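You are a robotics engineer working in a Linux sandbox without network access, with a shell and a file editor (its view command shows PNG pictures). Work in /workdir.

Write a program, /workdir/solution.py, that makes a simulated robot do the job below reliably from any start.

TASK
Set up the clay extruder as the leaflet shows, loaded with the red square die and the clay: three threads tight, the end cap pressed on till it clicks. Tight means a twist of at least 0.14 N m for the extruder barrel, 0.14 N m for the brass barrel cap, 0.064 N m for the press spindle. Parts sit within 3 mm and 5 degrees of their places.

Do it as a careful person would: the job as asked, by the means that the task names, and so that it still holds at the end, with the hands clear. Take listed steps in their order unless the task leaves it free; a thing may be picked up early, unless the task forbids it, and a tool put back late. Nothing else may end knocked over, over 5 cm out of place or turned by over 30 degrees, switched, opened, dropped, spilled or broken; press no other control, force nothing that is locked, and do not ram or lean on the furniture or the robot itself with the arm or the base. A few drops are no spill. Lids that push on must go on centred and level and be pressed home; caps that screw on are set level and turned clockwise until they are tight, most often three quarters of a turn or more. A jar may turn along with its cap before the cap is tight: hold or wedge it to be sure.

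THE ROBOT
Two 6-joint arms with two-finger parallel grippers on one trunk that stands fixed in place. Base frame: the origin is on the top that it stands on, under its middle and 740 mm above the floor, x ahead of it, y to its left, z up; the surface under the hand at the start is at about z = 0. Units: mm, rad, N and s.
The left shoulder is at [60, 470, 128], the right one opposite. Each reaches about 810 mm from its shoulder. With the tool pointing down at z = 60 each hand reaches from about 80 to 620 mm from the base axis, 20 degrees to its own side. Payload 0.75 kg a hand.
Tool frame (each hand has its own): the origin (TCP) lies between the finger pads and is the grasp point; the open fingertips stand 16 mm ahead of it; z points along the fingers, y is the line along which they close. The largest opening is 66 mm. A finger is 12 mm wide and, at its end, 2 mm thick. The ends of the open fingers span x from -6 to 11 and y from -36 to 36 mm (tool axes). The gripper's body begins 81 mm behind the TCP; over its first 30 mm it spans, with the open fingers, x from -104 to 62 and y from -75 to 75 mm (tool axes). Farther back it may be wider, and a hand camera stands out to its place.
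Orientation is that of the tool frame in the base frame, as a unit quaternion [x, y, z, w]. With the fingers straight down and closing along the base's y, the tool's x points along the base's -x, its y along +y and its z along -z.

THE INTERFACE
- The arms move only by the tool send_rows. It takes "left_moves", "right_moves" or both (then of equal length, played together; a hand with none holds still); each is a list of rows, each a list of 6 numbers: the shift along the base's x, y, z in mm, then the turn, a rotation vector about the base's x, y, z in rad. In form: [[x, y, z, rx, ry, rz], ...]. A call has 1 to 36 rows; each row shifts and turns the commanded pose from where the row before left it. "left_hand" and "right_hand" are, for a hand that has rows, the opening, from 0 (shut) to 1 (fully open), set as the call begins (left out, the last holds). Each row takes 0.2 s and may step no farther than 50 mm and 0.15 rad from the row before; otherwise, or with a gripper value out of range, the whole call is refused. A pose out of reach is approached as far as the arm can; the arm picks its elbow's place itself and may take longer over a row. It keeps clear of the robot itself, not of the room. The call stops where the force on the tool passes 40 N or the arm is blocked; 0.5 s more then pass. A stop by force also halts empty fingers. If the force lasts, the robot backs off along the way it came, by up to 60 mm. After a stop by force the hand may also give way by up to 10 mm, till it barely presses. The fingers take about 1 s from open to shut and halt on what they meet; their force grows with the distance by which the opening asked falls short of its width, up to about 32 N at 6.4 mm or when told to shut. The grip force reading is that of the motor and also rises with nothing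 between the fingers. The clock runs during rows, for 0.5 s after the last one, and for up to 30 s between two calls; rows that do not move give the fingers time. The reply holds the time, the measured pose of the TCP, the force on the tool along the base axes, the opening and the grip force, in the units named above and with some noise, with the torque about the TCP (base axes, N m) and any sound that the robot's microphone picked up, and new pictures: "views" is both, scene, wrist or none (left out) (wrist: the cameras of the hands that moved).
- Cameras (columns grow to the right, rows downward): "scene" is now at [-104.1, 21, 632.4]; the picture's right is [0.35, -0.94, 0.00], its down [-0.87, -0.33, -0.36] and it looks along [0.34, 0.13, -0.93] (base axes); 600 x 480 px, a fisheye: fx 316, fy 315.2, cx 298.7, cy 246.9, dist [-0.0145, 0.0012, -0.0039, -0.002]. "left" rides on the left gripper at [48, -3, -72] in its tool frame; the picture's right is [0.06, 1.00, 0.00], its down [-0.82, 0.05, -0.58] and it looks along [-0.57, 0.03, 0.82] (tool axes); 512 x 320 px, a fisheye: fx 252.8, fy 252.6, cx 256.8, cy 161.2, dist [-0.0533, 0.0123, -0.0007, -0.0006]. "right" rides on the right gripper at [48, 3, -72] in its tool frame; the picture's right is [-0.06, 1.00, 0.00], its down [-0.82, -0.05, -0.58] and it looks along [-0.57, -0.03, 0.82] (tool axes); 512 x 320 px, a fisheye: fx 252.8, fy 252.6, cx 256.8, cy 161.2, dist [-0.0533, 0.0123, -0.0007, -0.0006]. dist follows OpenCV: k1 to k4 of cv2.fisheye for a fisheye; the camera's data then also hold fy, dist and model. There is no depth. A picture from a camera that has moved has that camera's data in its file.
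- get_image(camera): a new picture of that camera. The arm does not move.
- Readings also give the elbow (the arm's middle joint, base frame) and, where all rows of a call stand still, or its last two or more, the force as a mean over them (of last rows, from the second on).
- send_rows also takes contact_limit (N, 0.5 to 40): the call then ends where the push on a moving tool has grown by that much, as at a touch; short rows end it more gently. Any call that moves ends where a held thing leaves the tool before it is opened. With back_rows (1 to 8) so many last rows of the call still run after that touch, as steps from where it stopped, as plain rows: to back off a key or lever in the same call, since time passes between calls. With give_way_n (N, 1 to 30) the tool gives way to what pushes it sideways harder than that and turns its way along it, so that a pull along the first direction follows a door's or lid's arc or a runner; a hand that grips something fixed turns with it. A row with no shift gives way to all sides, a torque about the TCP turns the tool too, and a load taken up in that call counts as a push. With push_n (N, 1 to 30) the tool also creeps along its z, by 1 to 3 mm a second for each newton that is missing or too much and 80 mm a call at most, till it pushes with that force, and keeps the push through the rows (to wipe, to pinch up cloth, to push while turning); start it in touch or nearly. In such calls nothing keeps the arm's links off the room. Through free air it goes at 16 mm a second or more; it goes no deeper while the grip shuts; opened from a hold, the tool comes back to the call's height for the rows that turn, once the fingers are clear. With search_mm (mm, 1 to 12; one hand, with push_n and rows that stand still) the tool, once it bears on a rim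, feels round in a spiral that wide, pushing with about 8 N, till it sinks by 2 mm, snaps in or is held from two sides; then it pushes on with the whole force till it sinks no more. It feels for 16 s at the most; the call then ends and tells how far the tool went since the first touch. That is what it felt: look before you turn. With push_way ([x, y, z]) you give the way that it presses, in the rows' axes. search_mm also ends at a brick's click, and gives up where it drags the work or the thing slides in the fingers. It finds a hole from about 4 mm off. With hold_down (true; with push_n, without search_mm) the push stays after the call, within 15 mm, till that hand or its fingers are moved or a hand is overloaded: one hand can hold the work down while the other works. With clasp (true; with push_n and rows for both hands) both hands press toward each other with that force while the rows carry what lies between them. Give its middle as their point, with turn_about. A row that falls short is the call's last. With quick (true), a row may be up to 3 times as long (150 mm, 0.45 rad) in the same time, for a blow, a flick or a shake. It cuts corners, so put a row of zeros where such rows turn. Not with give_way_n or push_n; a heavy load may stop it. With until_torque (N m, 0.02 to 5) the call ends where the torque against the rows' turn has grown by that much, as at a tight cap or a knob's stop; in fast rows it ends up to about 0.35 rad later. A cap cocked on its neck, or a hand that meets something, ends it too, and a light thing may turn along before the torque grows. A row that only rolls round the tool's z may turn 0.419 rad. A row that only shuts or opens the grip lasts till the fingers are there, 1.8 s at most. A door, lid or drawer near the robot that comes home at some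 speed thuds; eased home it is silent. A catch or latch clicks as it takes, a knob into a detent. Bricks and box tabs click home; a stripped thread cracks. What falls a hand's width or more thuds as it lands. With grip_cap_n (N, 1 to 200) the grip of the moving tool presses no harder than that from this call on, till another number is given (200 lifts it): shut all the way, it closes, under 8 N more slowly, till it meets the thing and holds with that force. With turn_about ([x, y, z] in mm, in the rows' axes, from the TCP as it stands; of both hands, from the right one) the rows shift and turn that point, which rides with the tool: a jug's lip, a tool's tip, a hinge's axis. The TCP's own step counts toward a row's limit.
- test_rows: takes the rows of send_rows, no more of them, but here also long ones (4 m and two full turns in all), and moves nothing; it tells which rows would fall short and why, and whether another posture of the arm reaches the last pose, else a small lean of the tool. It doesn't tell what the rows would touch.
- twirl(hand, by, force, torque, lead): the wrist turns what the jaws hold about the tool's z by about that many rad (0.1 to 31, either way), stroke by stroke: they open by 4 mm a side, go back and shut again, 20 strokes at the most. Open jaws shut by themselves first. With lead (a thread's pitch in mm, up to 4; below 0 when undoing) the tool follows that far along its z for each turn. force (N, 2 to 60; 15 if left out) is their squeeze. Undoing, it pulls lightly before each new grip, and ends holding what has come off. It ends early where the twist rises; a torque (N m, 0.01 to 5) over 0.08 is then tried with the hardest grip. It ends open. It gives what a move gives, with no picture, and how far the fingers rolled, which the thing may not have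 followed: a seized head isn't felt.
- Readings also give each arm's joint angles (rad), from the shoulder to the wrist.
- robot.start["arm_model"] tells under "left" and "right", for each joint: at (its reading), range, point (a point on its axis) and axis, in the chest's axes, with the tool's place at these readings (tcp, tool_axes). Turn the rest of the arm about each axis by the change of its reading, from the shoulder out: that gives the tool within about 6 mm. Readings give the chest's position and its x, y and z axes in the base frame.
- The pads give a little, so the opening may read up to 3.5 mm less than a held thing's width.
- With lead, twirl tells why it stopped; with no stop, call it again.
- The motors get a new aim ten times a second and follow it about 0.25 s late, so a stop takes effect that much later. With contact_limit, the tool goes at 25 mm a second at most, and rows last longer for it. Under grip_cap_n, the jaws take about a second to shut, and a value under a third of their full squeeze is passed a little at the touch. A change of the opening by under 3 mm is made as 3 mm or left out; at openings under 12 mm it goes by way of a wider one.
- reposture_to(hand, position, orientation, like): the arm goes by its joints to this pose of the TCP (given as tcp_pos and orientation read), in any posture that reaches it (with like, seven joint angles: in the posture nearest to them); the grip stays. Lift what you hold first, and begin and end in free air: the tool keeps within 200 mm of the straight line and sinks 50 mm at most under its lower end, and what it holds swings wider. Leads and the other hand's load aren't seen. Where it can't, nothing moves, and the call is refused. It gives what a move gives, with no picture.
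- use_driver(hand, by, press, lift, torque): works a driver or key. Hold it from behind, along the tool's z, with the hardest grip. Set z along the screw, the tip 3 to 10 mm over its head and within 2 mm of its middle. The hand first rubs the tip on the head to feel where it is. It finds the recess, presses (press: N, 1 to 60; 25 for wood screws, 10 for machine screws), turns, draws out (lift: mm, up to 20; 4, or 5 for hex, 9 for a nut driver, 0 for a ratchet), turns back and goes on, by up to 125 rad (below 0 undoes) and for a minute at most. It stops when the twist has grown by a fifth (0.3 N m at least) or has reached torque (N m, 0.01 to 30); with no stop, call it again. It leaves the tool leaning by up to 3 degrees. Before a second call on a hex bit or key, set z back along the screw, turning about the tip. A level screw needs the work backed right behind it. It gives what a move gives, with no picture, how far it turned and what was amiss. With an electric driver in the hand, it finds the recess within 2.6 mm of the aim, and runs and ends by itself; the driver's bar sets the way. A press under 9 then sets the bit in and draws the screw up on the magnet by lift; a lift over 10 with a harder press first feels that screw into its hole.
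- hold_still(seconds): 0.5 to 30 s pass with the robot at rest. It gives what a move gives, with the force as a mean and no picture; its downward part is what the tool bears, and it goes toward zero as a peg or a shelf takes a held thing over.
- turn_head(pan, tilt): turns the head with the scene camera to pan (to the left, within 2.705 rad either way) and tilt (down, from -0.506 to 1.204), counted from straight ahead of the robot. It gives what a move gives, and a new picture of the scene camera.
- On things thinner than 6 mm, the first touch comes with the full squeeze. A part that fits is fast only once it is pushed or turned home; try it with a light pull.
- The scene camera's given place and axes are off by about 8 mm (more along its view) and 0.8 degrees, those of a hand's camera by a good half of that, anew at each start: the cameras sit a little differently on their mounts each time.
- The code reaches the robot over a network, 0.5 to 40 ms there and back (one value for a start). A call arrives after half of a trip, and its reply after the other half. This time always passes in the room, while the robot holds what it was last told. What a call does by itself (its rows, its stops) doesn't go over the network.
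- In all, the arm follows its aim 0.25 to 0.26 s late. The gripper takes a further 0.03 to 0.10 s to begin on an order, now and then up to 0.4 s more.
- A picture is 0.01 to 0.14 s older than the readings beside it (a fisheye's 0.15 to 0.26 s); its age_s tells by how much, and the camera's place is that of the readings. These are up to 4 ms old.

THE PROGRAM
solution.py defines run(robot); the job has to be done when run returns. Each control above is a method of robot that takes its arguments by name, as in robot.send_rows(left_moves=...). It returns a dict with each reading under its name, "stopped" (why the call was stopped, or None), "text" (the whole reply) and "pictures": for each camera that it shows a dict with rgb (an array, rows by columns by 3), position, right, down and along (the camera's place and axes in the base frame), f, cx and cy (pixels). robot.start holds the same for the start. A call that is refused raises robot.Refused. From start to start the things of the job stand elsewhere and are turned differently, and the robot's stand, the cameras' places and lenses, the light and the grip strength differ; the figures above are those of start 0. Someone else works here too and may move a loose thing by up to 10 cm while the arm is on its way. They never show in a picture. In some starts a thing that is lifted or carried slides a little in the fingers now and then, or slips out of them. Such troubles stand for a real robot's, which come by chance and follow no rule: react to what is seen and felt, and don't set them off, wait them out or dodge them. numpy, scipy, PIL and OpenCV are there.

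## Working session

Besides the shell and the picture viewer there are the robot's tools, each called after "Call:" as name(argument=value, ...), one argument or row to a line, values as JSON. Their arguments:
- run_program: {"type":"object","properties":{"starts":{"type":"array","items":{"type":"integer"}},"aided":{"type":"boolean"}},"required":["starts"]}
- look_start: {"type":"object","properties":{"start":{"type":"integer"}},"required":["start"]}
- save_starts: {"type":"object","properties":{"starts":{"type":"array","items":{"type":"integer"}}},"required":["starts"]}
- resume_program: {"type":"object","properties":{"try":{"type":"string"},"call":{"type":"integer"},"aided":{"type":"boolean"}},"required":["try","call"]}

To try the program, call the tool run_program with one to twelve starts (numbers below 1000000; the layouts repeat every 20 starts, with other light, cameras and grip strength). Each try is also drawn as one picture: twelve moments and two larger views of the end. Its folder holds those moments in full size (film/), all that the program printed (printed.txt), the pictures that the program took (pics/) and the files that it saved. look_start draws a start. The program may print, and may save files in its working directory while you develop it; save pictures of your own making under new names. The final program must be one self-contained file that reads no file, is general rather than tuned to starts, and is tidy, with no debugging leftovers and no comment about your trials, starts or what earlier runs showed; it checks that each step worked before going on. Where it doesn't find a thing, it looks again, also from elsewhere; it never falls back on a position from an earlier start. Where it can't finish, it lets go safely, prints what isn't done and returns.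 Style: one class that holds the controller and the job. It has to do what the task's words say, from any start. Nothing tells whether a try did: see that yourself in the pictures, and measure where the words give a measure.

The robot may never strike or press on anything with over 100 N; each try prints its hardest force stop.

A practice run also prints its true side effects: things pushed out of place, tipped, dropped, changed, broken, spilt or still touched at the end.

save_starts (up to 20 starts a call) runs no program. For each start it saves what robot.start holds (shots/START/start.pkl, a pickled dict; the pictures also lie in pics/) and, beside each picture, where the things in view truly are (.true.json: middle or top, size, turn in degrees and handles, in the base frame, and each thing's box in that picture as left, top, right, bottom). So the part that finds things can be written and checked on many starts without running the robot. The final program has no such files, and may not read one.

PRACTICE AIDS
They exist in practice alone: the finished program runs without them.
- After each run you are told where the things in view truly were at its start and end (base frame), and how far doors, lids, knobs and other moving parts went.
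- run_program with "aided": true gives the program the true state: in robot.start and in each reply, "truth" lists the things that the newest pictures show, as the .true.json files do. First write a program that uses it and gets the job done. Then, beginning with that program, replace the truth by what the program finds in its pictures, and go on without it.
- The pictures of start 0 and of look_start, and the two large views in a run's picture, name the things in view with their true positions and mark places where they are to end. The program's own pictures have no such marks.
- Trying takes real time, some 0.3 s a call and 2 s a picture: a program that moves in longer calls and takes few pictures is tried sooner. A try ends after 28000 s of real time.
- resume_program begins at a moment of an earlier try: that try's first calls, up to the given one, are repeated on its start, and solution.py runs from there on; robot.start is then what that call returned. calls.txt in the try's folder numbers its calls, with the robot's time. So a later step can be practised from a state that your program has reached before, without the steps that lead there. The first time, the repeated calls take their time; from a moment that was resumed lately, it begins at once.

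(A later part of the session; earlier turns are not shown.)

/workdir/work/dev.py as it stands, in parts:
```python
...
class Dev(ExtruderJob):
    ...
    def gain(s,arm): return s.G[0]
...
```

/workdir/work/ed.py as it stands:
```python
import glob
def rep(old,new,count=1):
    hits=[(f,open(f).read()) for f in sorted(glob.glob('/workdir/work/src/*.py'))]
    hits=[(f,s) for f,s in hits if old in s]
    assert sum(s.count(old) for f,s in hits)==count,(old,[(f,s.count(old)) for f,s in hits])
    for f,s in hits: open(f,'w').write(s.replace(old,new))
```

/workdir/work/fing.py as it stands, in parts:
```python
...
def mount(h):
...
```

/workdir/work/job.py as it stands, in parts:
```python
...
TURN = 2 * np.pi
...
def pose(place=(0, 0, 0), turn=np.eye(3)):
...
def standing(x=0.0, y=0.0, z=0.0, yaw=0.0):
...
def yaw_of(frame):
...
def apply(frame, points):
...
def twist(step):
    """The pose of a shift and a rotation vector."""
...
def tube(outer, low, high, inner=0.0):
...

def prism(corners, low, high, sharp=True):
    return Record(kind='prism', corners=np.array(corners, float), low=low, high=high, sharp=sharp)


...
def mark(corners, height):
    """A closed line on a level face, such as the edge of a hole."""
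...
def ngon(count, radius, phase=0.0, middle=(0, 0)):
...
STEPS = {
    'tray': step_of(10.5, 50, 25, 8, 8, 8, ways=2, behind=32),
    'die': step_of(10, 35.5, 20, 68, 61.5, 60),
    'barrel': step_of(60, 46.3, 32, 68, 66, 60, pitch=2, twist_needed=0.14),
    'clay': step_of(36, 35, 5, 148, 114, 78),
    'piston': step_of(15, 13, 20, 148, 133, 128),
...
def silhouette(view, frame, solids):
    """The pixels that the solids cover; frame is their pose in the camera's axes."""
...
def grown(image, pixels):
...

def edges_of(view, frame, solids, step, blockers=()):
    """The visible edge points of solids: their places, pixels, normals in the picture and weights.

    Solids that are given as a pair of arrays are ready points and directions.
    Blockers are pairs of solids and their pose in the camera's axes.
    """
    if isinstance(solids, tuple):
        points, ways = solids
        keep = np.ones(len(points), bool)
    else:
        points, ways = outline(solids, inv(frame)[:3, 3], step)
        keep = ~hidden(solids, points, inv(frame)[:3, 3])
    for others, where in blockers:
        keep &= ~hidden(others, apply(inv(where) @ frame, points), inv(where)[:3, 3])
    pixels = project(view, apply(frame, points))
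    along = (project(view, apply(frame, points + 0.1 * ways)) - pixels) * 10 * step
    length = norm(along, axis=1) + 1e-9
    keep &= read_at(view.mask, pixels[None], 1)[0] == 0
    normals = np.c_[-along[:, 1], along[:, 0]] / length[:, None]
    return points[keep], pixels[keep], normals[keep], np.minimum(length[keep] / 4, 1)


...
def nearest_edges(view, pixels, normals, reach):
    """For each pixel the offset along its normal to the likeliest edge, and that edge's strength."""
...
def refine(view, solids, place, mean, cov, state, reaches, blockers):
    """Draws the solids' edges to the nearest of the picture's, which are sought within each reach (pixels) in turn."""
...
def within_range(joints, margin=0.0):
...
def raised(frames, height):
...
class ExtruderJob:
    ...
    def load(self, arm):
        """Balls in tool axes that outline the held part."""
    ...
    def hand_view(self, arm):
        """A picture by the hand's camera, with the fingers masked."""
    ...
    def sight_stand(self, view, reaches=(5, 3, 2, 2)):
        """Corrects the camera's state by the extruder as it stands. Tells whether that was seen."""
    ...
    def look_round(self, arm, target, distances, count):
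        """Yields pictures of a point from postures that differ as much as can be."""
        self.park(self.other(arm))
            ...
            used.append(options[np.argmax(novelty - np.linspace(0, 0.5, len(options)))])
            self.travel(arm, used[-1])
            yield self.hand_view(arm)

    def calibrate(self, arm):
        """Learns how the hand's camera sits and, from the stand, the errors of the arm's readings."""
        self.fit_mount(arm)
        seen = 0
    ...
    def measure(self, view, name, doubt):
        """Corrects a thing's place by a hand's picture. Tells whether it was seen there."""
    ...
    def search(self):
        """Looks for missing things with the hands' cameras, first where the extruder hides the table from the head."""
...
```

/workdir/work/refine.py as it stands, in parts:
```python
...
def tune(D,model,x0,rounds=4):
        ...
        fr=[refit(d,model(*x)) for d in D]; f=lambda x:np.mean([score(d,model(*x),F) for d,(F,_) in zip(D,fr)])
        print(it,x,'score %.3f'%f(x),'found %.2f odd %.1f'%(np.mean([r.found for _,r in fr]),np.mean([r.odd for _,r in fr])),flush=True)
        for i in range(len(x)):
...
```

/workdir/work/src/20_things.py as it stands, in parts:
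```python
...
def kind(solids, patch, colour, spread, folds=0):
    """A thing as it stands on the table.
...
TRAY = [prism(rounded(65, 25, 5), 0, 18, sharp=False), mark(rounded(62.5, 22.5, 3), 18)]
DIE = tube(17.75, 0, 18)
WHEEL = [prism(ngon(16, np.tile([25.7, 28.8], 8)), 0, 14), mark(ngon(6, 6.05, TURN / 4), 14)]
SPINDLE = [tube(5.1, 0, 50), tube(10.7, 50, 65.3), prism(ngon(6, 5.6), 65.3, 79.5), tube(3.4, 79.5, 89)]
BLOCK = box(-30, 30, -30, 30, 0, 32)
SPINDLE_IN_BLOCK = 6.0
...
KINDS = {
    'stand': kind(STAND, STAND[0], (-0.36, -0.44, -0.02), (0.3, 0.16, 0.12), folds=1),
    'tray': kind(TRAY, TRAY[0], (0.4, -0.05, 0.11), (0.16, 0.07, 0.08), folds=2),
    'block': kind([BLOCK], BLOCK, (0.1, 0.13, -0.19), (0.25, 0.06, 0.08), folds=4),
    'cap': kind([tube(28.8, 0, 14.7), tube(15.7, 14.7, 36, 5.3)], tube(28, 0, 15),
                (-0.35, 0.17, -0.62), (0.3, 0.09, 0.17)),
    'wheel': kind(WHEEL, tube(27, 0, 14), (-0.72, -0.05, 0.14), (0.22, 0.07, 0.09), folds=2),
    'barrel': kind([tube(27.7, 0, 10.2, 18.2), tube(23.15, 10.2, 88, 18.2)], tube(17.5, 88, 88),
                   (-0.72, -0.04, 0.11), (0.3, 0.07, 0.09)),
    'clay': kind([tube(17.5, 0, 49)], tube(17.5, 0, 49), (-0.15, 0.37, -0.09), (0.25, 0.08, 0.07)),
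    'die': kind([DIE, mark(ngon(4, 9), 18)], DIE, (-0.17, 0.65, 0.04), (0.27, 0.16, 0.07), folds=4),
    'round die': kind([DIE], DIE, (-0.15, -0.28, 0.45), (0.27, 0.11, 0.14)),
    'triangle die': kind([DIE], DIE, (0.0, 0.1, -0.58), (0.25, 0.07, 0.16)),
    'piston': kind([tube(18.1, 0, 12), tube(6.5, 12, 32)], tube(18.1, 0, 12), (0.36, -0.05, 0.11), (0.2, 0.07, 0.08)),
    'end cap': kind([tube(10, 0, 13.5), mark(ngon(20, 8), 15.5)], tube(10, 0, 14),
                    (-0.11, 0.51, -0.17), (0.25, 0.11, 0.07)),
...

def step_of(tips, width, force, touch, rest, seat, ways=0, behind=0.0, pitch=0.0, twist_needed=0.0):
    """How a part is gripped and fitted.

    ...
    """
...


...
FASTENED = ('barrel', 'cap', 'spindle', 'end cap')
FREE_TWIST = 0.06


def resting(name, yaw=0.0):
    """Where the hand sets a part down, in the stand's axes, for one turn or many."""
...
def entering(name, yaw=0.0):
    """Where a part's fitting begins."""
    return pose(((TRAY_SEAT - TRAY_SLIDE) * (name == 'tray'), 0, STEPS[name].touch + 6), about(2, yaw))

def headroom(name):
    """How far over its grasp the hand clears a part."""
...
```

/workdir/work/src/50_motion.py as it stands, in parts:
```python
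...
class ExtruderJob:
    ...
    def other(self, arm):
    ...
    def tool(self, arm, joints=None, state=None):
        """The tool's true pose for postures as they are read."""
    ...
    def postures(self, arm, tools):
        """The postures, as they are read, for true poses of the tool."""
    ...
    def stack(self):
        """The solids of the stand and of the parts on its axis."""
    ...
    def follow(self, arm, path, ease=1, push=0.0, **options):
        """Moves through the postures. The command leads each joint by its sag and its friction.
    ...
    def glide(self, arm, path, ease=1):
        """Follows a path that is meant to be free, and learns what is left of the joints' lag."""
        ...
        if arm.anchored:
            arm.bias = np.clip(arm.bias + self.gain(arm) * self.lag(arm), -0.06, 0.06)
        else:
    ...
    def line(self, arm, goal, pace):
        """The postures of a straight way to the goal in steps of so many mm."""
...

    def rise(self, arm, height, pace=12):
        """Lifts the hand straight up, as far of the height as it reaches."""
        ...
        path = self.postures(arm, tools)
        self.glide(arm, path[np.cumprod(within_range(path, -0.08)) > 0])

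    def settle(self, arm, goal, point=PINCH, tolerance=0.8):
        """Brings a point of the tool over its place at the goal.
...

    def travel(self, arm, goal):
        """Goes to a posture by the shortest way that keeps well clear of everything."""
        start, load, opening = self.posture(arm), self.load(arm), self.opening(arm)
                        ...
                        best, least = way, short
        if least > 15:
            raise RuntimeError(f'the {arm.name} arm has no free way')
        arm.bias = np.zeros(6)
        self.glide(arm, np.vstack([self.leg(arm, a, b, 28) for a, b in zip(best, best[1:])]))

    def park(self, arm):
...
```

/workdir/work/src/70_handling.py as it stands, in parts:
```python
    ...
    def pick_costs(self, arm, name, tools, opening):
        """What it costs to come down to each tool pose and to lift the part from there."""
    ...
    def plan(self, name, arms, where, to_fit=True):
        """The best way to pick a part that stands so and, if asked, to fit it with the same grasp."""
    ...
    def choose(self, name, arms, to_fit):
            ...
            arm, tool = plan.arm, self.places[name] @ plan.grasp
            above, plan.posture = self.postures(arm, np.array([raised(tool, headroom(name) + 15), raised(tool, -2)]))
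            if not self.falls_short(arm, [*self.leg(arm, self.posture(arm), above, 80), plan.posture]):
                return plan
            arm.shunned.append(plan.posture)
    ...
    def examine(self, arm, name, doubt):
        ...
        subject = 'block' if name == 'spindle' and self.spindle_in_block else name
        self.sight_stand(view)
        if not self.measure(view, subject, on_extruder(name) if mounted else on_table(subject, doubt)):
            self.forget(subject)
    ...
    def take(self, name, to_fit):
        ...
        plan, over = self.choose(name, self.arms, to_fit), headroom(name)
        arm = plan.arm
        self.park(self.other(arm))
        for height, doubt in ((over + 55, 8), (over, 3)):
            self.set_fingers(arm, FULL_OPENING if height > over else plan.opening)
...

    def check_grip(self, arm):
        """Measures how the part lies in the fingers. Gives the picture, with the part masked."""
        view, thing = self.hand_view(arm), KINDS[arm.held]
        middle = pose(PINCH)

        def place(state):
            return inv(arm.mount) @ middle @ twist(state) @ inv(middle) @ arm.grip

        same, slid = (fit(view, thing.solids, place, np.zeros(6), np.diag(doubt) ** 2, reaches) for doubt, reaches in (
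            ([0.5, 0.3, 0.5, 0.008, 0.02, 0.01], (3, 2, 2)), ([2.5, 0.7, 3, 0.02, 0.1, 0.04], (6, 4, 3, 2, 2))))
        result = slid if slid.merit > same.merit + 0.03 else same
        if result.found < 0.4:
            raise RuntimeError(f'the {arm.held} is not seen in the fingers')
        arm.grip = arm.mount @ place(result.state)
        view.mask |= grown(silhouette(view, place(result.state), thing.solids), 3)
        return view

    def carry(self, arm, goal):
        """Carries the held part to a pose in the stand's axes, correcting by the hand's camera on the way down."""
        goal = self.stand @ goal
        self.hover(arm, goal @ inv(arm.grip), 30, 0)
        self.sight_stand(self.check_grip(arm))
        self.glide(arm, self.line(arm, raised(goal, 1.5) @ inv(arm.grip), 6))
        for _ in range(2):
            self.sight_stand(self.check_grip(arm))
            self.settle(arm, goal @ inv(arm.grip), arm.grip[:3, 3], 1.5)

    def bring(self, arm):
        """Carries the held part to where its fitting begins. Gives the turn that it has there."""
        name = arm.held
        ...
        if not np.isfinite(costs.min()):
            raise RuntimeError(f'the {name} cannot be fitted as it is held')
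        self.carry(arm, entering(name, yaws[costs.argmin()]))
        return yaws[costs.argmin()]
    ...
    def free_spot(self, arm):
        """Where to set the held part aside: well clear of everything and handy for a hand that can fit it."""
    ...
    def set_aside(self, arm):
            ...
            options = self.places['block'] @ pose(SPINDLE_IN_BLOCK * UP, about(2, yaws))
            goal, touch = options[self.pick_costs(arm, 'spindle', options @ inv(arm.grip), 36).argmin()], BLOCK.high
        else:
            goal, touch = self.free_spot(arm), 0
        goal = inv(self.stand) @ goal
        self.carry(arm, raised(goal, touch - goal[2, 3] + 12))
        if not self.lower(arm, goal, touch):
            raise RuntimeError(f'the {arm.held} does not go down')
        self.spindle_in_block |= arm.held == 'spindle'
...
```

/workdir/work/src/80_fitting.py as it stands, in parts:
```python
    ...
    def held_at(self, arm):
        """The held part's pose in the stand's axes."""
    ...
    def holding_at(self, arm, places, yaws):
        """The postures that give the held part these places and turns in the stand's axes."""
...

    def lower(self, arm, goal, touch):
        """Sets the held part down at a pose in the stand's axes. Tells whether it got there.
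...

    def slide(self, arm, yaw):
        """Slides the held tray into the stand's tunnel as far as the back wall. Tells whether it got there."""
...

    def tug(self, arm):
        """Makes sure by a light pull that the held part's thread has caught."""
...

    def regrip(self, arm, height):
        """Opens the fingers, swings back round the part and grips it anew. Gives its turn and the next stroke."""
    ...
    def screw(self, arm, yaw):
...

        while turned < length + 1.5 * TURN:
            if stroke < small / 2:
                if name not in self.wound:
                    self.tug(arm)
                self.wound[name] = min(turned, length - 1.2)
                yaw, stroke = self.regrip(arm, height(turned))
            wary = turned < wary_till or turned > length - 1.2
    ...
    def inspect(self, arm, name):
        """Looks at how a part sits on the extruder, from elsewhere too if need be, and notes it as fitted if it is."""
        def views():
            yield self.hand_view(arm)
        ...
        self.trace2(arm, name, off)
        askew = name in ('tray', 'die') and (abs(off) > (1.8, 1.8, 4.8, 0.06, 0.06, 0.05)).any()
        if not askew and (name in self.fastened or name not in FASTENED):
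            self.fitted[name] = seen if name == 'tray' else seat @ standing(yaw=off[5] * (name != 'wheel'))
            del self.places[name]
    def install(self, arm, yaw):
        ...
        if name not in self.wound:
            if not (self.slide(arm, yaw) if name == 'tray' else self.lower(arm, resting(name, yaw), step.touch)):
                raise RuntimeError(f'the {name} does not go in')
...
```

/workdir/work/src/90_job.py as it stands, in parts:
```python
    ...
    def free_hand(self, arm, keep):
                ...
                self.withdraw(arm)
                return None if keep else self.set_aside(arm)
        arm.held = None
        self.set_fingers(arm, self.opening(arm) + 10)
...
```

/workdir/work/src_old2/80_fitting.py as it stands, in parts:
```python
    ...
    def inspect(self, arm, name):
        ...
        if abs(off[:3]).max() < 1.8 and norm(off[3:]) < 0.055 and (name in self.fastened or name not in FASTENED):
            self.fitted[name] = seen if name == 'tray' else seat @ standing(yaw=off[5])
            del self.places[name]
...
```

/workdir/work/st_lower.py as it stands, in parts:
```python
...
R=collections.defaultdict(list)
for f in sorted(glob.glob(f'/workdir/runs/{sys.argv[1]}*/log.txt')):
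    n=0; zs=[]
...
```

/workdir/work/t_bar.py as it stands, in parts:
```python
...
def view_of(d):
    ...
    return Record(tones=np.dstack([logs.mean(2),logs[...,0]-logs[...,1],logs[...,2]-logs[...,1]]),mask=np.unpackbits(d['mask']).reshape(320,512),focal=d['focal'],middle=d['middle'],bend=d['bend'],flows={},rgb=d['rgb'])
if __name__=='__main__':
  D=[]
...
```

View /workdir/work/a.png

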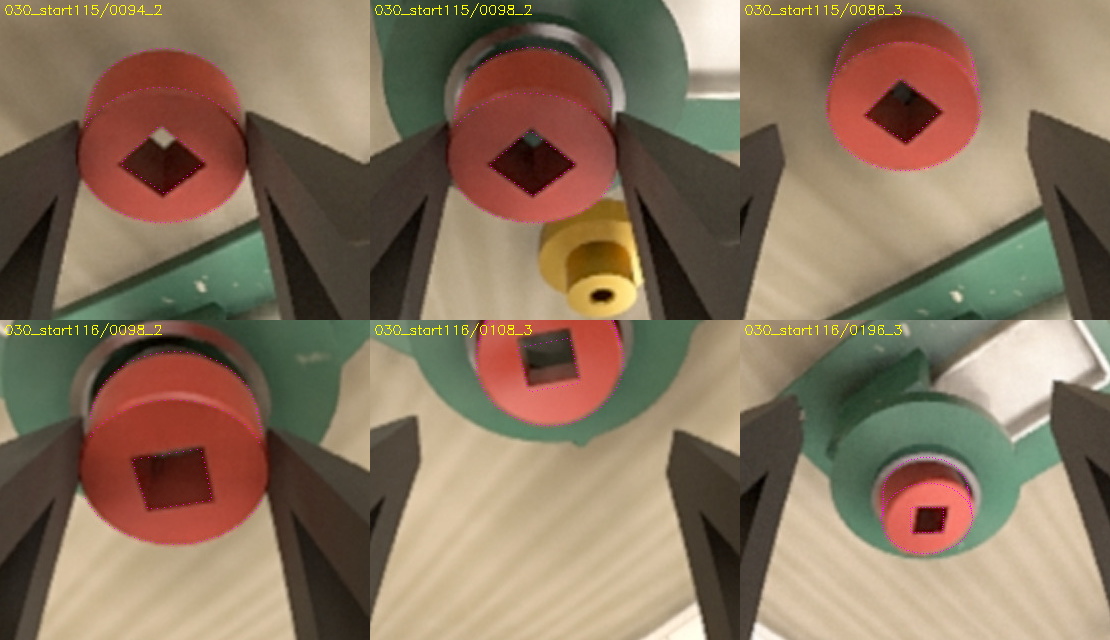

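```bash
cd /workdir/work; cat > st_grip.py <<'E'
import glob,re,sys,collections,pickle
from job import *
np.set_printoptions(precision=1,suppress=True,linewidth=200)
R=collections.defaultdict(list)
for f in sorted(glob.glob(f'/workdir/runs/{sys.argv[1]}*/log.txt')):
    armed=None
    for l in open(f):
        m=re.search(r'TOOK ([a-z ]+) (left|right) \w+ at \[(.*?)\]',l)
        if m and float(m[3].split()[2])<8: armed=m[1]
        m=re.search(r'fit (\d+)_2 <genexpr>',l)
        if m and armed:
            d=pickle.load(open(f.replace('log.txt',f'f{int(m[1]):04d}_2.pkl'),'rb'))
            mid=(0,0,STEPS[armed].tips+5); a,b=apply(d['prior'],mid),apply(d['frame'],mid)
            s=a/norm(a); side=np.array([1.,0,0]); side-=s*(side@s); up=np.cross(s,side)
            rot=Rotation.from_matrix(d['frame'][:3,:3]@d['prior'][:3,:3].T).as_rotvec()
            R[armed].append([(b-a)@s,(b-a)@up,(b-a)@side,np.degrees(rot@side)]); armed=None
for k,v in R.items():
    v=np.array(v); print(k,len(v),'median',np.median(v,0)); print('   sight',v[:,0],'\n   perp ',v[:,1],'\n   pitch',v[:,3])
E
python st_grip.py 030
```

```text
tray 14 median [ 0.1  0.1  0.1 -0.2]
   sight [ 0.5 -4.8 -6.1  0.2 -0.1 -0.8  0.   0.1  0.2 -0.1  0.2 -0.1  0.1  1.8] 
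   perp  [ 0.   3.4  4.3  0.1 -0.   1.8  0.4 -0.1  0.   0.4 -0.3 -0.   0.1 -0.2] 
   pitch [-0.  -5.7 -5.3 -0.1  0.1  0.1 -0.2  0.  -0.3 -0.4  0.6 -0.3  0.  -1. ]
die 13 median [ 1.2  0.1 -0.1  1.7]
   sight [ 1.   2.2  0.1  1.3  0.7 -0.   1.9  2.5  2.2  1.3  0.6  0.8  1.2] 
   perp  [ 0.5  0.5 -0.2  0.3  0.1 -1.   0.3  0.3  0.6 -0.2 -0.5 -0.7  0. ] 
   pitch [ 2.4  1.7  1.6  2.3  1.8 -1.4  1.7 -2.   1.7  1.6 -1.5 -2.3  1.9]
barrel 12 median [-0.4  0.1  0.1 -0.5]
   sight [-0.9 -0.   0.2 -0.4 -0.8  0.3 -0.3 -0.1  1.2 -0.6 -0.4 -0.5] 
   perp  [ 0.6 -0.1 -0.  -0.   0.1 -0.2  0.1  0.3  0.1  0.5  0.1  0.2] 
   pitch [-0.1 -0.7 -0.5 -0.2 -0.6 -0.3 -0.6 -0.7 -0.6 -0.4 -0.1 -0.5]
clay 11 median [ 0.6  0.1 -0.2 -0.8]
   sight [0.6 0.5 2.  1.1 1.1 0.5 0.1 0.6 0.7 0.5 0.7] 
   perp  [ 0.2  0.5 -0.3  0.3  0.1  0.1 -0.1  0.8 -0.2  0.1  0.3] 
   pitch [-0.6 -1.3 -1.  -1.  -0.4 -0.8 -0.5 -1.7 -0.8 -0.4 -1.6]
piston 10 median [ 0.1  0.3 -0.  -2.8]
   sight [-0.7  0.7 -0.1  1.4  0.3 -0.3  2.1 -0.6 -1.1  0.9] 
   perp  [ 0.   1.7  0.2  1.3 -0.2  1.4  1.1 -0.1  0.1  0.4] 
   pitch [-2.9  1.4 -4.3  0.6 -2.7  2.4  2.3 -3.8 -4.2 -3.7]
cap 15 median [ 0.2  0.1  0.2 -0.7]
   sight [ 0.3 -1.4 -0.2  0.7 -0.1  0.1  1.1  0.2  0.5  1.   1.  -0.   0.5 -0.4 -0.1] 
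   perp  [-0.2 -1.6  0.2  0.3  0.3  0.1  0.4 -0.1 -0.5  0.1  0.1  0.2  0.1  0.3  0.2] 
   pitch [-0.3  0.7 -1.2 -1.2 -0.9 -0.4 -0.5 -1.2 -0.5 -1.  -1.2 -0.7 -0.4 -0.7 -1.1]
spindle 10 median [ 0.5  0.3 -0.2 -1.1]
   sight [ 4.7  0.2  0.2 -1.1  0.4  0.5 -0.3  0.7  0.8  0.8] 
   perp  [-7.5  0.2  0.4  0.9  0.4  0.2  0.2  0.3  0.9  0.4] 
   pitch [-1.4 -0.5 -1.6 -1.1 -0.2 -0.8 -1.6 -0.4 -1.3 -1.1]
wheel 11 median [-0.1  0.2 -0.1 -0.1]
   sight [-0.3 -1.4  0.8  0.8  0.4  0.2 -0.1 -0.9 -0.2 -0.7  0.2] 
   perp  [-0.4  1.3  0.1  0.3  0.1  0.4  0.5 -0.5  0.6  0.2  0.1] 
   pitch [-0.   0.8  0.  -0.3 -0.3 -0.3 -0.7  1.6 -0.5 -0.1  0.1]
end cap 10 median [ 0.6  0.2 -0.  -1.6]
   sight [ 2.1 -0.8  2.2  0.3  3.   0.7  0.6 -0.2 -0.3  2.9] 
   perp  [0.  0.1 0.2 0.1 0.9 0.3 0.  0.4 0.4 0.1] 
   pitch [-1.7 -0.3 -2.  -0.4 -1.7 -1.6 -1.5 -1.5 -5.3 -0.7]
```

```bash
cd /workdir/work; export OMP_NUM_THREADS=1 OPENBLAS_NUM_THREADS=1; cat > tune2.py <<'E'
import glob,re,sys,collections,pickle
from job import *
from t_bar import view_of
np.set_printoptions(precision=2,suppress=True,linewidth=200)
def first_grips(name,pat='030'):
    out=[]
    for f in sorted(glob.glob(f'/workdir/runs/{pat}*/log.txt')):
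        armed=None; last=None
        for l in open(f):
            m=re.search(r'fit (\d+)_(\d) measure',l)
            if m: last=m
            m=re.search(r'TOOK ([a-z ]+) (left|right) \w+ at \[(.*?)\]',l)
            if m and float(m[3].split()[2])<8 and m[1]==name: armed=last
            m=re.search(r'fit (\d+)_2 <genexpr>.*moved \[(.*?)\] \[(.*?)\]',l)
            if m and armed:
                if norm(np.array(m[2].split(),float))<3.5:
                    d=pickle.load(open(f.replace('log.txt',f'f{int(m[1]):04d}_2.pkl'),'rb')); d['base']=d['prior']; d['hand']=1; out.append(d)
                    d=pickle.load(open(f.replace('log.txt',f'f{int(armed[1]):04d}_{armed[2]}.pkl'),'rb')); W=d['cam']@d['frame']
                    d['base']=d['frame']; d['hand']=0; out.append(d)
                armed=None
    for d in out: d['view']=view_of(d)
    return out
def refit(d,solids,sd=None):
    sd=sd or ((.5,.5,.4,.004,.004,.02) if d['hand'] else (1,1,.15,.002,.002,.02))
    r=refine(d['view'],solids,lambda s:d['base']@twist(s),np.zeros(6),np.diag(sd)**2,np.zeros(6),(3,2,2),d['blockers']); return d['base']@twist(r.state),r
def score(d,solids,frame):
    p,px,nm,w=edges_of(d['view'],frame,solids,1,d['blockers'])
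    if len(p)<3: return 0
    o,s=nearest_edges(d['view'],px,nm,2)
    return (w*np.minimum(s/.05,1)*np.exp(-.5*(o/.5)**2)).sum()/w.sum()
def tune(D,model,x0,rounds=4):
    x=np.array(x0,float)
    for it in range(rounds):
        fr=[refit(d,model(*x)) for d in D]; f=lambda x:np.mean([score(d,model(*x),F) for d,(F,_) in zip(D,fr)])
        if it==0: print('  start',x,'score %.3f'%f(x),'found %.2f'%(np.mean([r.found for _,r in fr])),flush=True)
        for i in range(len(x)):
            c=[x+np.eye(len(x))[i]*k for k in (np.array([-1,-.6,-.3,0,.3,.6,1]) if it<2 else np.array([-.3,-.15,0,.15,.3]))]; x=max(c,key=f)
    print('  final',x,'score %.3f'%f(x)); return x
def show(D,solids,size=300):
    ims=[]
    for d in D:
        F,r=refit(d,solids); px=edges_of(d['view'],F,solids,1.5,d['blockers'])[1]
        lo,hi=px.min(0),px.max(0); c=(lo+hi)/2; h=(hi-lo).max()/2+8; k=size/(2*h)
        M=np.array([[k,0,size/2-k*c[0]],[0,k,size/2-k*c[1]]])
        im=cv2.warpAffine((255*(d['rgb'][:,:,::-1]/255.)**.6).astype(np.uint8),M,(size,size),flags=cv2.INTER_CUBIC)
        for u,v in px@M[:,:2].T+M[:,2]: im[int(round(v)),int(round(u))]=(255,0,255)
        ims.append(im)
    return np.hstack(ims)
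ring=lambda r,z:Record(kind='mark',corners=ngon(24,r),low=z,high=z,sharp=False)
M={'die':(lambda a,b,c,d,e:[tube(a,d,b),mark(ngon(4,c),e)],(17.75,18,9,0,18)),
'piston':(lambda a,b,c,d,e:[tube(a,e,b),tube(c,b,d)],(18.1,12,6.5,32,0)),
'end cap':(lambda a,b,c,d,e:[tube(a,e,b),mark(ngon(20,c),d)],(10,13.5,8,15.5,0)),
'clay':(lambda a,b,c:[tube(a,c,b)],(17.5,49,0)),
'cap':(lambda a,b,c,d,e,f:[tube(a,f,b),tube(c,b,d,e)],(28.8,14.7,15.7,36,5.3,0)),
'barrel':(lambda a,b,c,d,e,f:[tube(a,f,b,e),tube(c,b,d,e)],(27.7,10.2,23.15,88,18.2,0)),
'wheel':(lambda a,b,c,d,e:[prism(ngon(16,np.tile([a,b],8)),e,c,False),mark(ngon(6,d,TURN/4),c)],(25.7,28.8,14,6.05,0)),
'spindle':(lambda a,b,c,d,e,f,g,h,i:[tube(a,i,b),tube(c,b,d),prism(ngon(6,f),d,e),tube(g,e,h)],(5.1,50,10.7,65.3,79.5,5.6,3.4,89,0))}
if __name__=='__main__':
    rows=[]
    for n in sys.argv[2:]:
        D=first_grips(n)[:20]; print(n,len(D)); x=tune(D,*M[n],4); rows.append(show(D[:4],M[n][0](*x)))
    cv2.imwrite(sys.argv[1],np.vstack(rows))
E
(python tune2.py a.png die piston "end cap" clay > t1.txt 2>&1 &  python tune2.py b.png cap barrel wheel spindle > t2.txt 2>&1; wait); cat t1.txt t2.txt
```

```text
die 20
  start [17.75 18.    9.    0.   18.  ] score 0.573 found 0.74
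  final [17.75 18.    7.7   2.2  15.4 ] score 0.737
piston 20
  start [18.1 12.   6.5 32.   0. ] score 0.505 found 0.68
  final [18.1  12.    6.8  31.    2.15] score 0.723
end cap 18
  start [10.  13.5  8.  15.5  0. ] score 0.585 found 0.78
  final [10.  13.5  8.  15.5  1. ] score 0.660
clay 20
  start [17.5 49.   0. ] score 0.709 found 0.84
  final [17.5 49.   2.6] score 0.832
cap 20
  start [28.8 14.7 15.7 36.   5.3  0. ] score 0.599 found 0.78
  final [28.8  14.7  15.85 35.85  6.45  0.85] score 0.660
barrel 20
  start [27.7  10.2  23.15 88.   18.2   0.  ] score 0.518 found 0.69
  final [27.7  11.25 23.15 88.   18.2   2.45] score 0.530
wheel 20
  start [25.7  28.8  14.    6.05  0.  ] score 0.585 found 0.80
  final [25.7  28.8  14.    6.05  0.3 ] score 0.591
spindle 18
  start [ 5.1 50.  10.7 65.3 79.5  5.6  3.4 89.   0. ] score 0.472 found 0.67
  final [ 4.8  50.   10.7  65.45 79.95  5.6   3.4  88.55  1.6 ] score 0.498
```

View /workdir/work/a.png

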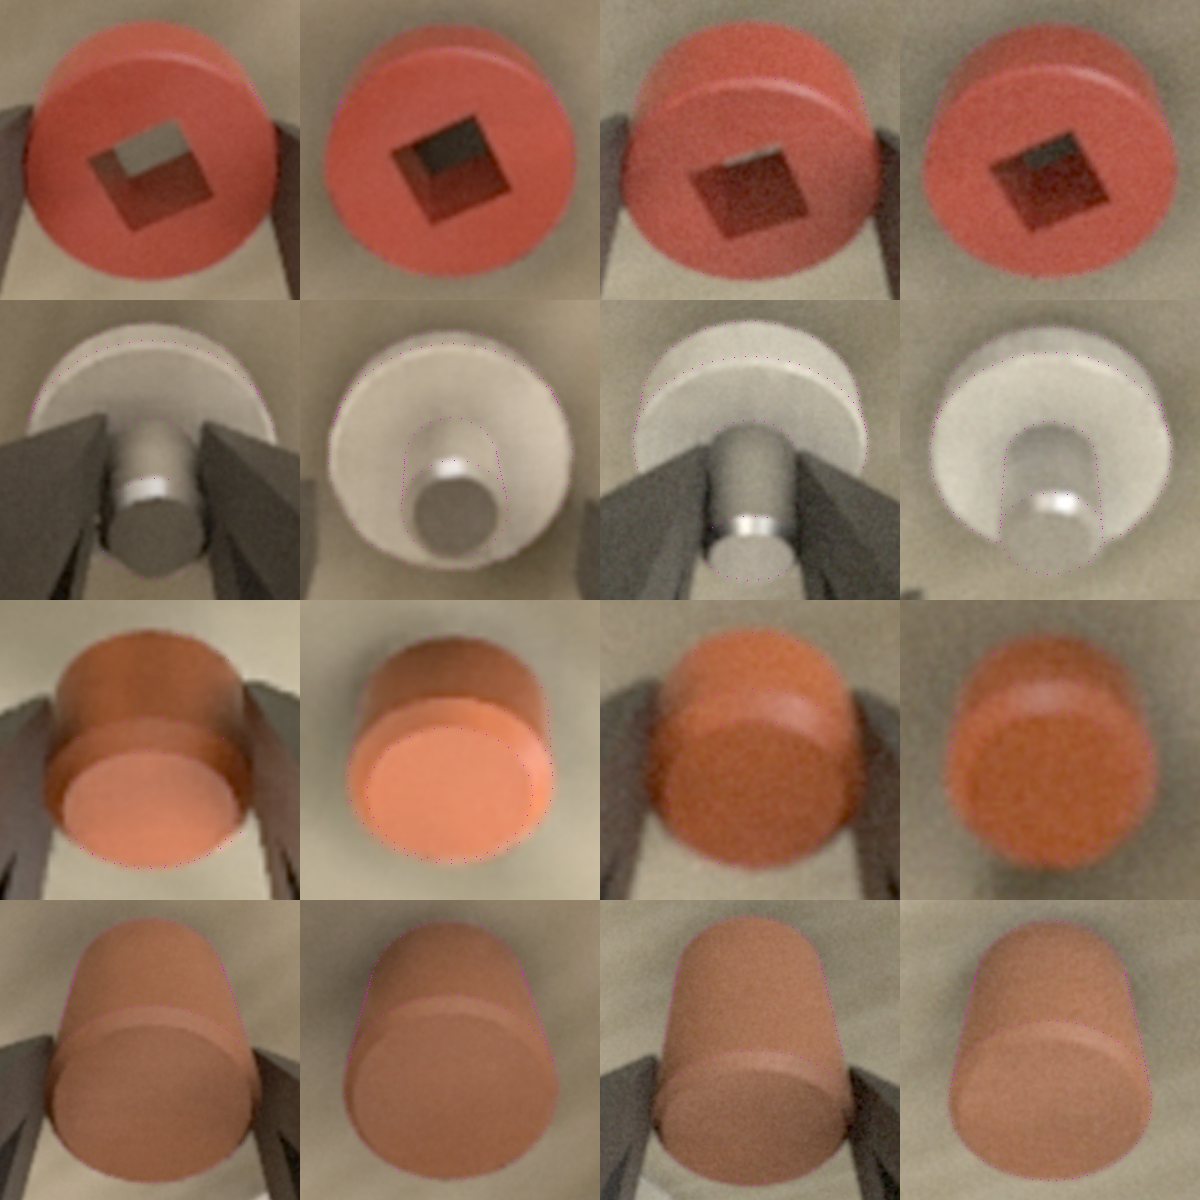

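```bash
cd /workdir/work; export OMP_NUM_THREADS=1 OPENBLAS_NUM_THREADS=1; cat > tune3.py <<'E'
from tune2 import *
def ch(r,lo,hi,c,inner=0.): return [tube(r,lo+c,hi-c,inner),tube(r-c,hi-c,hi,inner)]
M={'die':(lambda a,b,c,d:ch(a,0,b,c)+[mark(ngon(4,d),b)],(17.9,18,1,8.5)),
'piston':(lambda a,b,c,d,e,f:ch(a,0,b,c)+[tube(d,b,e-f),tube(d-f,e-f,e)],(18.1,12,1,6.8,32,1)),
'end cap':(lambda a,b,c,d,e:[tube(a,e,b),tube(c,b,d)],(10,13.5,8,15.5,1)),
'clay':(lambda a,b,c:ch(a,0,b,c),(17.5,50,2)),
'cap':(lambda a,b,c,d,e,f,g:[tube(a,f,b),tube(c,b,d-g,e),tube(c-g,d-g,d,e)],(28.8,14.7,15.85,36,6,.8,.8)),
'barrel':(lambda a,b,c,d,e,f:[tube(a,f,b,e),tube(c,b,d,e)],(27.7,11,23.15,88,18.2,1)),
'spindle':(lambda a,b,c,d,e,f,g,h,i:[tube(a,i,b),tube(c,b,d),prism(ngon(6,f),d,e),tube(g,e,h)],(5.0,50,10.7,65.3,79.5,5.6,3.4,89,1))}
rows=[]
for n in sys.argv[2:]:
    D=first_grips(n)[:20]; print(n,len(D)); x=tune(D,*M[n],5); sol=M[n][0](*x)
    E=[]
    for d in D:
        if d['hand']:
            F,r=refit(d,sol,(2.5,2.5,3,.1,.1,.04)); mid=(0,0,STEPS[n].tips+5); a,b=apply(d['base'],mid),apply(F,mid)
            E.append([(b-a)@a/norm(a),np.degrees(Rotation.from_matrix(F[:3,:3]@d['base'][:3,:3].T).as_rotvec()[0]),r.merit-refit(d,sol)[1].merit])
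    print(np.array(E).T)
E
(python tune3.py a.png die piston "end cap" clay > t1.txt 2>&1 &  python tune3.py b.png cap barrel spindle > t2.txt 2>&1; wait); cat t1.txt t2.txt
```

```text
die 20
  start [17.9 18.   1.   8.5] score 0.467 found 0.65
  final [18.05 18.    1.    9.25] score 0.589
[[-0.16  1.2  -0.59  0.37 -0.81 -0.72  0.58  1.73  1.29  0.05]
 [-0.29 -0.54  0.11 -0.46 -0.81  0.09 -0.59 -3.07 -0.96 -0.95]
 [ 0.03  0.09  0.06  0.02  0.09  0.06  0.06  0.25 -0.05  0.04]]
piston 20
  start [18.1 12.   1.   6.8 32.   1. ] score 0.471 found 0.66
  final [18.1 12.3  1.   7.1 32.3  1.6] score 0.527
[[ 0.41 -2.47  1.26  0.47 -0.35  0.55 -0.58 -0.04 -0.76 -0.79]
 [ 0.21 -3.65 -0.05 -1.29 -0.26  0.05 -0.92 -0.69 -0.59 -1.21]
 [-0.01  0.13  0.08  0.06  0.01 -0.02  0.04  0.01  0.03  0.01]]
end cap 18
  start [10.  13.5  8.  15.5  1. ] score 0.612 found 0.77
  final [10.  13.5  8.  15.5  1. ] score 0.612
[[ 0.48 -0.81 -0.17  0.2   0.53  0.97 -0.2   0.53 -0.15]
 [ 0.13  1.28 -0.16  1.37  0.52 -0.93  0.13 -2.48  1.14]
 [ 0.    0.1  -0.    0.13  0.03  0.04  0.03  0.05  0.07]]
clay 20
  start [17.5 50.   2. ] score 0.588 found 0.76
  final [17.65 50.15  2.  ] score 0.634
[[ 0.15  0.19  1.54  0.6   0.49  0.07 -0.27 -1.12  0.34  0.37]
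 [ 0.15  0.17  0.51  0.12  0.34 -0.03  0.15 -2.7  -0.11  0.28]
 [ 0.01  0.05  0.08  0.02  0.04  0.03  0.03 -0.14  0.02  0.01]]
cap 20
  start [28.8  14.7  15.85 36.    6.    0.8   0.8 ] score 0.474 found 0.66
  final [28.8  15.   15.85 36.3   6.45  1.1   0.2 ] score 0.620
[[-0.09  0.   -0.06  0.76 -0.28  0.01  0.8   0.36  0.68  0.94]
 [ 0.27  1.2  -0.84 -0.71 -0.42 -0.04 -0.01 -0.85  0.17 -0.61]
 [ 0.01  0.07  0.06  0.06  0.03  0.    0.02  0.08  0.04  0.09]]
barrel 20
  start [27.7  11.   23.15 88.   18.2   1.  ] score 0.528 found 0.70
  final [27.7  11.15 23.15 88.   18.2   2.9 ] score 0.531
[[-0.09 -0.12  0.16 -0.43 -0.77 -0.55 -0.34  0.86  1.24  0.32]
 [-0.18 -0.48 -0.47 -0.12 -0.52  0.06 -0.53  0.09 -0.32 -0.4 ]
 [ 0.01  0.04  0.04  0.03  0.09  0.05  0.02  0.02  0.29  0.04]]
spindle 18
  start [ 5.  50.  10.7 65.3 79.5  5.6  3.4 89.   1. ] score 0.479 found 0.68
  final [ 5.   50.15 10.7  65.45 79.8   5.6   3.4  88.55  1.9 ] score 0.494
[[-0.31 -0.34 -0.22 -0.19 -0.05  0.51  1.43  2.17  0.24]
 [ 0.25 -0.56 -0.05  0.4  -0.03  1.    0.63  1.27 -0.14]
 [ 0.08  0.07  0.02  0.03  0.25  0.07  0.02  0.06  0.1 ]]
```

```bash
cd /workdir/work; export OMP_NUM_THREADS=1 OPENBLAS_NUM_THREADS=1
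python - <<'E'
from ed import rep
import re
# models
rep('''def prism(corners, low, high, sharp=True):''','''def bevelled(radius, high, bevel, low=0.0):
    """A cylinder with bevelled edges, as two tubes."""
    return [tube(radius, low + bevel, high - bevel), tube(radius - bevel, high - bevel, high)]


def prism(corners, low, high, sharp=True):''')
rep("""DIE = tube(17.75, 0, 18)
WHEEL = [prism(ngon(16, np.tile([25.7, 28.8], 8)), 0, 14), mark(ngon(6, 6.05, TURN / 4), 14)]
SPINDLE = [tube(5.1, 0, 50), tube(10.7, 50, 65.3), prism(ngon(6, 5.6), 65.3, 79.5), tube(3.4, 79.5, 89)]
""","""DIE = tube(17.75, 0, 18)
WHEEL = [prism(ngon(16, np.tile([25.7, 28.8], 8)), 0, 14, sharp=False), mark(ngon(6, 6.05, TURN / 4), 14)]
SPINDLE = [tube(5, 1.5, 50.1), tube(10.7, 50.1, 65.4), prism(ngon(6, 5.6), 65.4, 79.8), tube(3.4, 79.8, 88.6)]
""")
rep("[tube(28.8, 0, 14.7), tube(15.7, 14.7, 36, 5.3)]","[tube(28.8, 1, 14.9), tube(15.85, 14.9, 36, 6.4)]")
rep("[tube(27.7, 0, 10.2, 18.2), tube(23.15, 10.2, 88, 18.2)]","[tube(27.7, 1, 11, 18.2), tube(23.15, 11, 88, 18.2)]")
rep("kind([tube(17.5, 0, 49)], tube(17.5, 0, 49)","kind(bevelled(17.6, 50, 2), tube(17.5, 0, 49)")
rep("kind([DIE, mark(ngon(4, 9), 18)], DIE","kind(bevelled(18, 18, 1) + [mark(ngon(4, 9.2), 18)], DIE")
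rep("""kind([tube(18.1, 0, 12), tube(6.5, 12, 32)], tube(18.1, 0, 12), (0.36""","""kind(bevelled(18.1, 12.2, 1) + bevelled(7, 32.2, 1.5, 10.7), tube(18.1, 0, 12),
                   (0.36""")
rep("kind([tube(10, 0, 13.5), mark(ngon(20, 8), 15.5)]","kind([tube(10, 1, 13.5), mark(ngon(20, 8), 15.5)]")
# steps
s=open('src/20_things.py').read()
a=s.index('def step_of('); b=s.index('TILTS = ')
s=s[:a]+'''def step_of(tips, width, force, rims, rest, seat, ways=0, behind=0.0, pitch=0.0, twist_needed=0.0):
    """How a part is gripped and fitted.

    tips: height of the fingertips above its foot; ways: the number of ways round to grip it (0: any);
    behind: how far behind its middle it is gripped. The heights of its foot on the extruder: rims, where it
    can bear on an edge on its way down; rest, where the hand sets it down; seat, where it ends.
    """
    return Record(tips=tips, width=width, force=force, rims=rims, rest=rest, seat=seat, ways=ways, behind=behind,
                  pitch=pitch, twist_needed=twist_needed)


STEPS = {
    'tray': step_of(10.5, 50, 28, [8], 8, 8, ways=2, behind=32),
    'die': step_of(9, 36, 32, [68], 61, 60),
    'barrel': step_of(60, 46.3, 32, [68], 66, 60, pitch=2, twist_needed=0.14),
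    'clay': step_of(36, 35, 5, [148], 114, 78),
    'piston': step_of(15, 14, 32, [148], 133, 128),
    'cap': step_of(19, 31.7, 32, [148], 145, 139, pitch=2, twist_needed=0.14),
    'spindle': step_of(51, 21.4, 32, [175], 174, 162, pitch=3, twist_needed=0.064),
    'wheel': step_of(2.5, 56, 28, [251, 242], 228, 228, ways=8),
    'end cap': step_of(3, 20, 28, [251], 244.5, 242.5),
}
'''+s[b:]
s=s.replace("STEPS[name].touch + 6","STEPS[name].rims[0] + 6")
s=s.replace("FREE_TWIST = 0.06\n","FREE_TWIST = 0.06\nPECKS = np.vstack([np.zeros((2, 3)), np.c_[ngon(5, 1.8)[[0, 2, 4, 1, 3]], np.zeros(5)]])\n")
open('src/20_things.py','w').write(s)
# motion
rep("arm.bias = np.clip(arm.bias + self.gain(arm) * self.lag(arm), -0.06, 0.06)","arm.bias = arm.bias + self.lag(arm)\n            arm.bias /= max(1, abs(arm.bias).max() / 0.06)")
rep("self.glide(arm, path[np.cumprod(within_range(path, -0.08)) > 0])","self.glide(arm, path[np.cumprod(within_range(path, -0.03)) > 0])")
rep("def rise(self, arm, height, pace=12):","def rise(self, arm, height, pace=8):")
rep("""            above, plan.posture = self.postures(arm, np.array([raised(tool, headroom(name) + 15), raised(tool, -2)]))
""","""            above, plan.posture = self.postures(arm, np.array([raised(tool, headroom(name) + 15), raised(tool, -2)]))
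            self.park(self.other(arm))
""")
rep("""        arm = plan.arm
        self.park(self.other(arm))
""","""        arm = plan.arm
""")
rep("""            self.travel(arm, used[-1])
            yield self.hand_view(arm)
""","""            way = self.route(arm, used[-1])
            if way is not None:
                self.glide(arm, way)
                yield self.hand_view(arm)
""")
rep('''    def travel(self, arm, goal):
        """Goes to a posture by the shortest way that keeps well clear of everything."""''','''    def route(self, arm, goal):
        """The shortest way to a posture that keeps well clear of everything, or None."""''')
rep('''        if least > 15:
            raise RuntimeError(f'the {arm.name} arm has no free way')
        arm.bias = np.zeros(6)
        self.glide(arm, np.vstack([self.leg(arm, a, b, 28) for a, b in zip(best, best[1:])]))
''','''        return np.vstack([self.leg(arm, a, b, 28) for a, b in zip(best, best[1:])]) if least < 15 else None

    def travel(self, arm, goal):
        way = self.route(arm, goal)
        if way is None:
            raise RuntimeError(f'the {arm.name} arm has no free way')
        arm.bias = np.zeros(6)
        self.glide(arm, way)
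''')
rep("""            way = self.route(arm, used[-1])
            if way is not None:
                self.glide(arm, way)
                yield self.hand_view(arm)
""","""            try:
                self.travel(arm, used[-1])
            except NoWay:
                continue
            yield self.hand_view(arm)
""")
rep('''    def route(self, arm, goal):
        """The shortest way to a posture that keeps well clear of everything, or None."""''','''    def travel(self, arm, goal):
        """Goes to a posture by the shortest way that keeps well clear of everything."""''')
rep('''        return np.vstack([self.leg(arm, a, b, 28) for a, b in zip(best, best[1:])]) if least < 15 else None

    def travel(self, arm, goal):
        way = self.route(arm, goal)
        if way is None:
            raise RuntimeError(f'the {arm.name} arm has no free way')
        arm.bias = np.zeros(6)
        self.glide(arm, way)
''','''        if least > 15:
            raise RuntimeError(f'the {arm.name} arm has no free way')
        arm.bias = np.zeros(6)
        self.glide(arm, np.vstack([self.leg(arm, a, b, 28) for a, b in zip(best, best[1:])]))
''')
rep("""            except NoWay:
                continue
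""","""            except RuntimeError:
                continue
""")
# check_grip
s=open('src/70_handling.py').read()
a=s.index('    def check_grip('); b=s.index('    def carry(')
s=s[:a]+'''    def check_grip(self, arm):
        """Measures how the part lies in the fingers. Gives the picture, with the part masked.

        A part can slide the way it falls and pivot between the pads. Its apparent size tells little, so the fit
        may also shift it along the line of sight, and that shift is dropped.
        """
        view, thing = self.hand_view(arm), KINDS[arm.held]
        fall, sight, middle = -self.tool(arm)[2, :3], PINCH - arm.mount[:3, 3], pose(PINCH)
        blockers = [(self.stack(), inv(view.camera(arm.state)) @ self.stand)]

        def held(state):
            return pose(state[6] * fall) @ middle @ twist(state) @ inv(middle) @ arm.grip

        def place(state):
            return inv(arm.mount) @ pose(state[7] * sight) @ held(state)

        same, slid = (fit(view, thing.solids, place, np.zeros(8), np.diag(doubt) ** 2, reaches, blockers)
                      for doubt, reaches in (([0.2, 0.5, 0.2, 0.006, 0.006, 0.015, 0.2, 0.015], (3, 2, 2)),
                                             ([0.3, 0.6, 0.3, 0.02, 0.13, 0.04, 4, 0.015], (6, 4, 3, 2, 2))))
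        result = slid if slid.merit > same.merit + 0.04 else same
        if result.found < 0.35:
            raise RuntimeError(f'the {arm.held} is not seen in the fingers')
        arm.grip = held(result.state)
        view.mask |= grown(silhouette(view, place(result.state), thing.solids), 3)
        return view

'''+s[b:]
s=s.replace('''        """Carries the held part to where its fitting begins. Gives the turn that it has there."""''','''        """Carries the held part to where its fitting begins. Gives its turn there, or None if the hand can't fit it."""''')
s=s.replace("""            raise RuntimeError(f'the {name} cannot be fitted as it is held')
""","""            return None
""")
s=s.replace("""            goal, touch = options[self.pick_costs(arm, 'spindle', options @ inv(arm.grip), 36).argmin()], BLOCK.high
        else:
            goal, touch = self.free_spot(arm), 0
        goal = inv(self.stand) @ goal
        self.carry(arm, raised(goal, touch - goal[2, 3] + 12))
        if not self.lower(arm, goal, touch):
""","""            goal, rims = options[self.pick_costs(arm, 'spindle', options @ inv(arm.grip), 36).argmin()], [BLOCK.high]
        else:
            goal, rims = self.free_spot(arm), []
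        goal = inv(self.stand) @ goal
        self.carry(arm, raised(goal, max(rims, default=0) - goal[2, 3] + 10))
        if not self.lower(arm, goal, rims):
""")
open('src/70_handling.py','w').write(s)
# lower
s=open('src/80_fitting.py').read()
a=s.index('    def lower('); b=s.index('    def slide(')
s=s[:a]+'''    def descend(self, arm, goal, first, last, rub=False):
        """Tells the soft arm to take the held part from one height to another over a pose in the stand's axes.

        What stops the part is pressed gently by that, and with rub the hand then goes round in a small circle.
        """
        places = np.outer(np.r_[first, np.linspace(first, last, 2 + int(abs(first - last) / 1.5))], UP)
        if rub:
            places = np.vstack([places, np.c_[ngon(10, 2.5), np.full(10, last)], last * UP])
        self.follow(arm, self.holding_at(arm, goal[:3, 3] * (1, 1, 0) + places, yaw_of(goal)))
        return self.held_at(arm)[2, 3]

    def pass_rim(self, arm, goal, rim, turns):
        """Feels for the way past an edge, a little aside or turned if need be. Gives the pose that fits, or None."""
        for trial, offset in enumerate(PECKS):
            tried = pose(offset) @ goal @ standing(yaw=turns[trial // 2 % len(turns)])
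            if self.descend(arm, tried, rim + 2.5, rim - 4, trial > 0) < max(rim - 2, goal[2, 3] + 1.3):
                return tried
        return None

    def lower(self, arm, goal, rims):
        """Sets the held part down at a pose in the stand's axes, past the edges at these heights.

        Tells whether it got there. A thread may stay on its edge, since it drops in as it is turned.
        """
        rest = goal[2, 3]
        if rims:
            over = self.stand @ raised(goal, rims[0] + 2.5 - rest) @ inv(arm.grip)
            self.glide(arm, self.line(arm, over, 2))
            self.settle(arm, over, arm.grip[:3, 3])
        for rim in [rim for rim in rims if rim > rest + 1.5]:
            passed = self.pass_rim(arm, goal, rim, (0,) if rim == rims[0] else (0, 0.3, -0.3, 0))
            if passed is None and rim > rest + 4:
                return False
            goal = goal if passed is None else pose(goal[:3, 3], passed[:3, :3])
        for rub in (False, True):
            if self.descend(arm, goal, self.held_at(arm)[2, 3], rest - 4, rub) < rest + 3:
                break
        if rims and rims[0] < rest + 10:
            self.check_grip(arm)
        return self.is_down(arm, goal)

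    def is_down(self, arm, goal):
        """Tells whether the held part is at a pose in the stand's axes, so that it may be let go."""
        at = self.held_at(arm)
        return norm((at - goal)[:2, 3]) < 8 and at[2, 3] < goal[2, 3] + 3.3 and at[:3, 2] @ goal[:3, 2] > np.cos(0.15)

'''+s[b:]
a=s.index('    def tug('); b=s.index('    def regrip(')
s=s[:a]+s[b:]
s=s.replace("""                if name not in self.wound:
                    self.tug(arm)
                self.wound[name] = min(turned, length - 1.2)
""","")
s=s.replace("""        while turned < length + 1.5 * TURN:
""","""        while turned < length + 1.5 * TURN:
            self.wound[name] = min(turned, length - 1.2)
""")
s=s.replace("self.lower(arm, resting(name, yaw), step.touch)","self.lower(arm, resting(name, yaw), step.rims)")
s=s.replace("standing(yaw=off[5] * (name != 'wheel'))","standing(yaw=off[5])")
a=s.index('        def views():'); b=s.index('            self.sight_stand(view)\n            if self.measure(view, name, on_extruder')
s=s[:a]+'''        for view in self.look_round(arm, self.places[name][:3, 3] + KINDS[name].height * UP, (130, 170, 220), 4):
'''+s[b:]
s=s.replace("(abs(off) > (1.8, 1.8, 4.8, 0.06, 0.06, 0.05)).any()","(abs(off) > (1.8, 1.8, 3.2, 0.06, 0.06, 0.05)).any()")
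open('src/80_fitting.py','w').write(s)
E
cat src/90_job.py | sed -n 1,20p
```

```text
    # -------- the job

    def free_hand(self, arm, keep):
        """After a setback: leaves a part that is in, opens an empty hand, and sets a held part aside unless it is kept."""
        name = arm.held
        self.relax(arm)
        if name is not None:
            at, seat = self.held_at(arm), resting(name)
            seated = norm((at - seat)[:2, 3]) < 6 and at[2, 3] < seat[2, 3] + 2
            if name in self.wound or (seated and not STEPS[name].pitch):
                return self.let_go(arm, standing(*seat[:2, 3], at[2, 3], yaw_of(at)))
            if self.opening(arm) > STEPS[name].width - 6:
                self.withdraw(arm)
                return None if keep else self.set_aside(arm)
        arm.held = None
        self.set_fingers(arm, self.opening(arm) + 10)

    def withdraw(self, arm):
        """Takes a held part back out of the extruder."""
        at, entry = self.held_at(arm), entering(arm.held)
```

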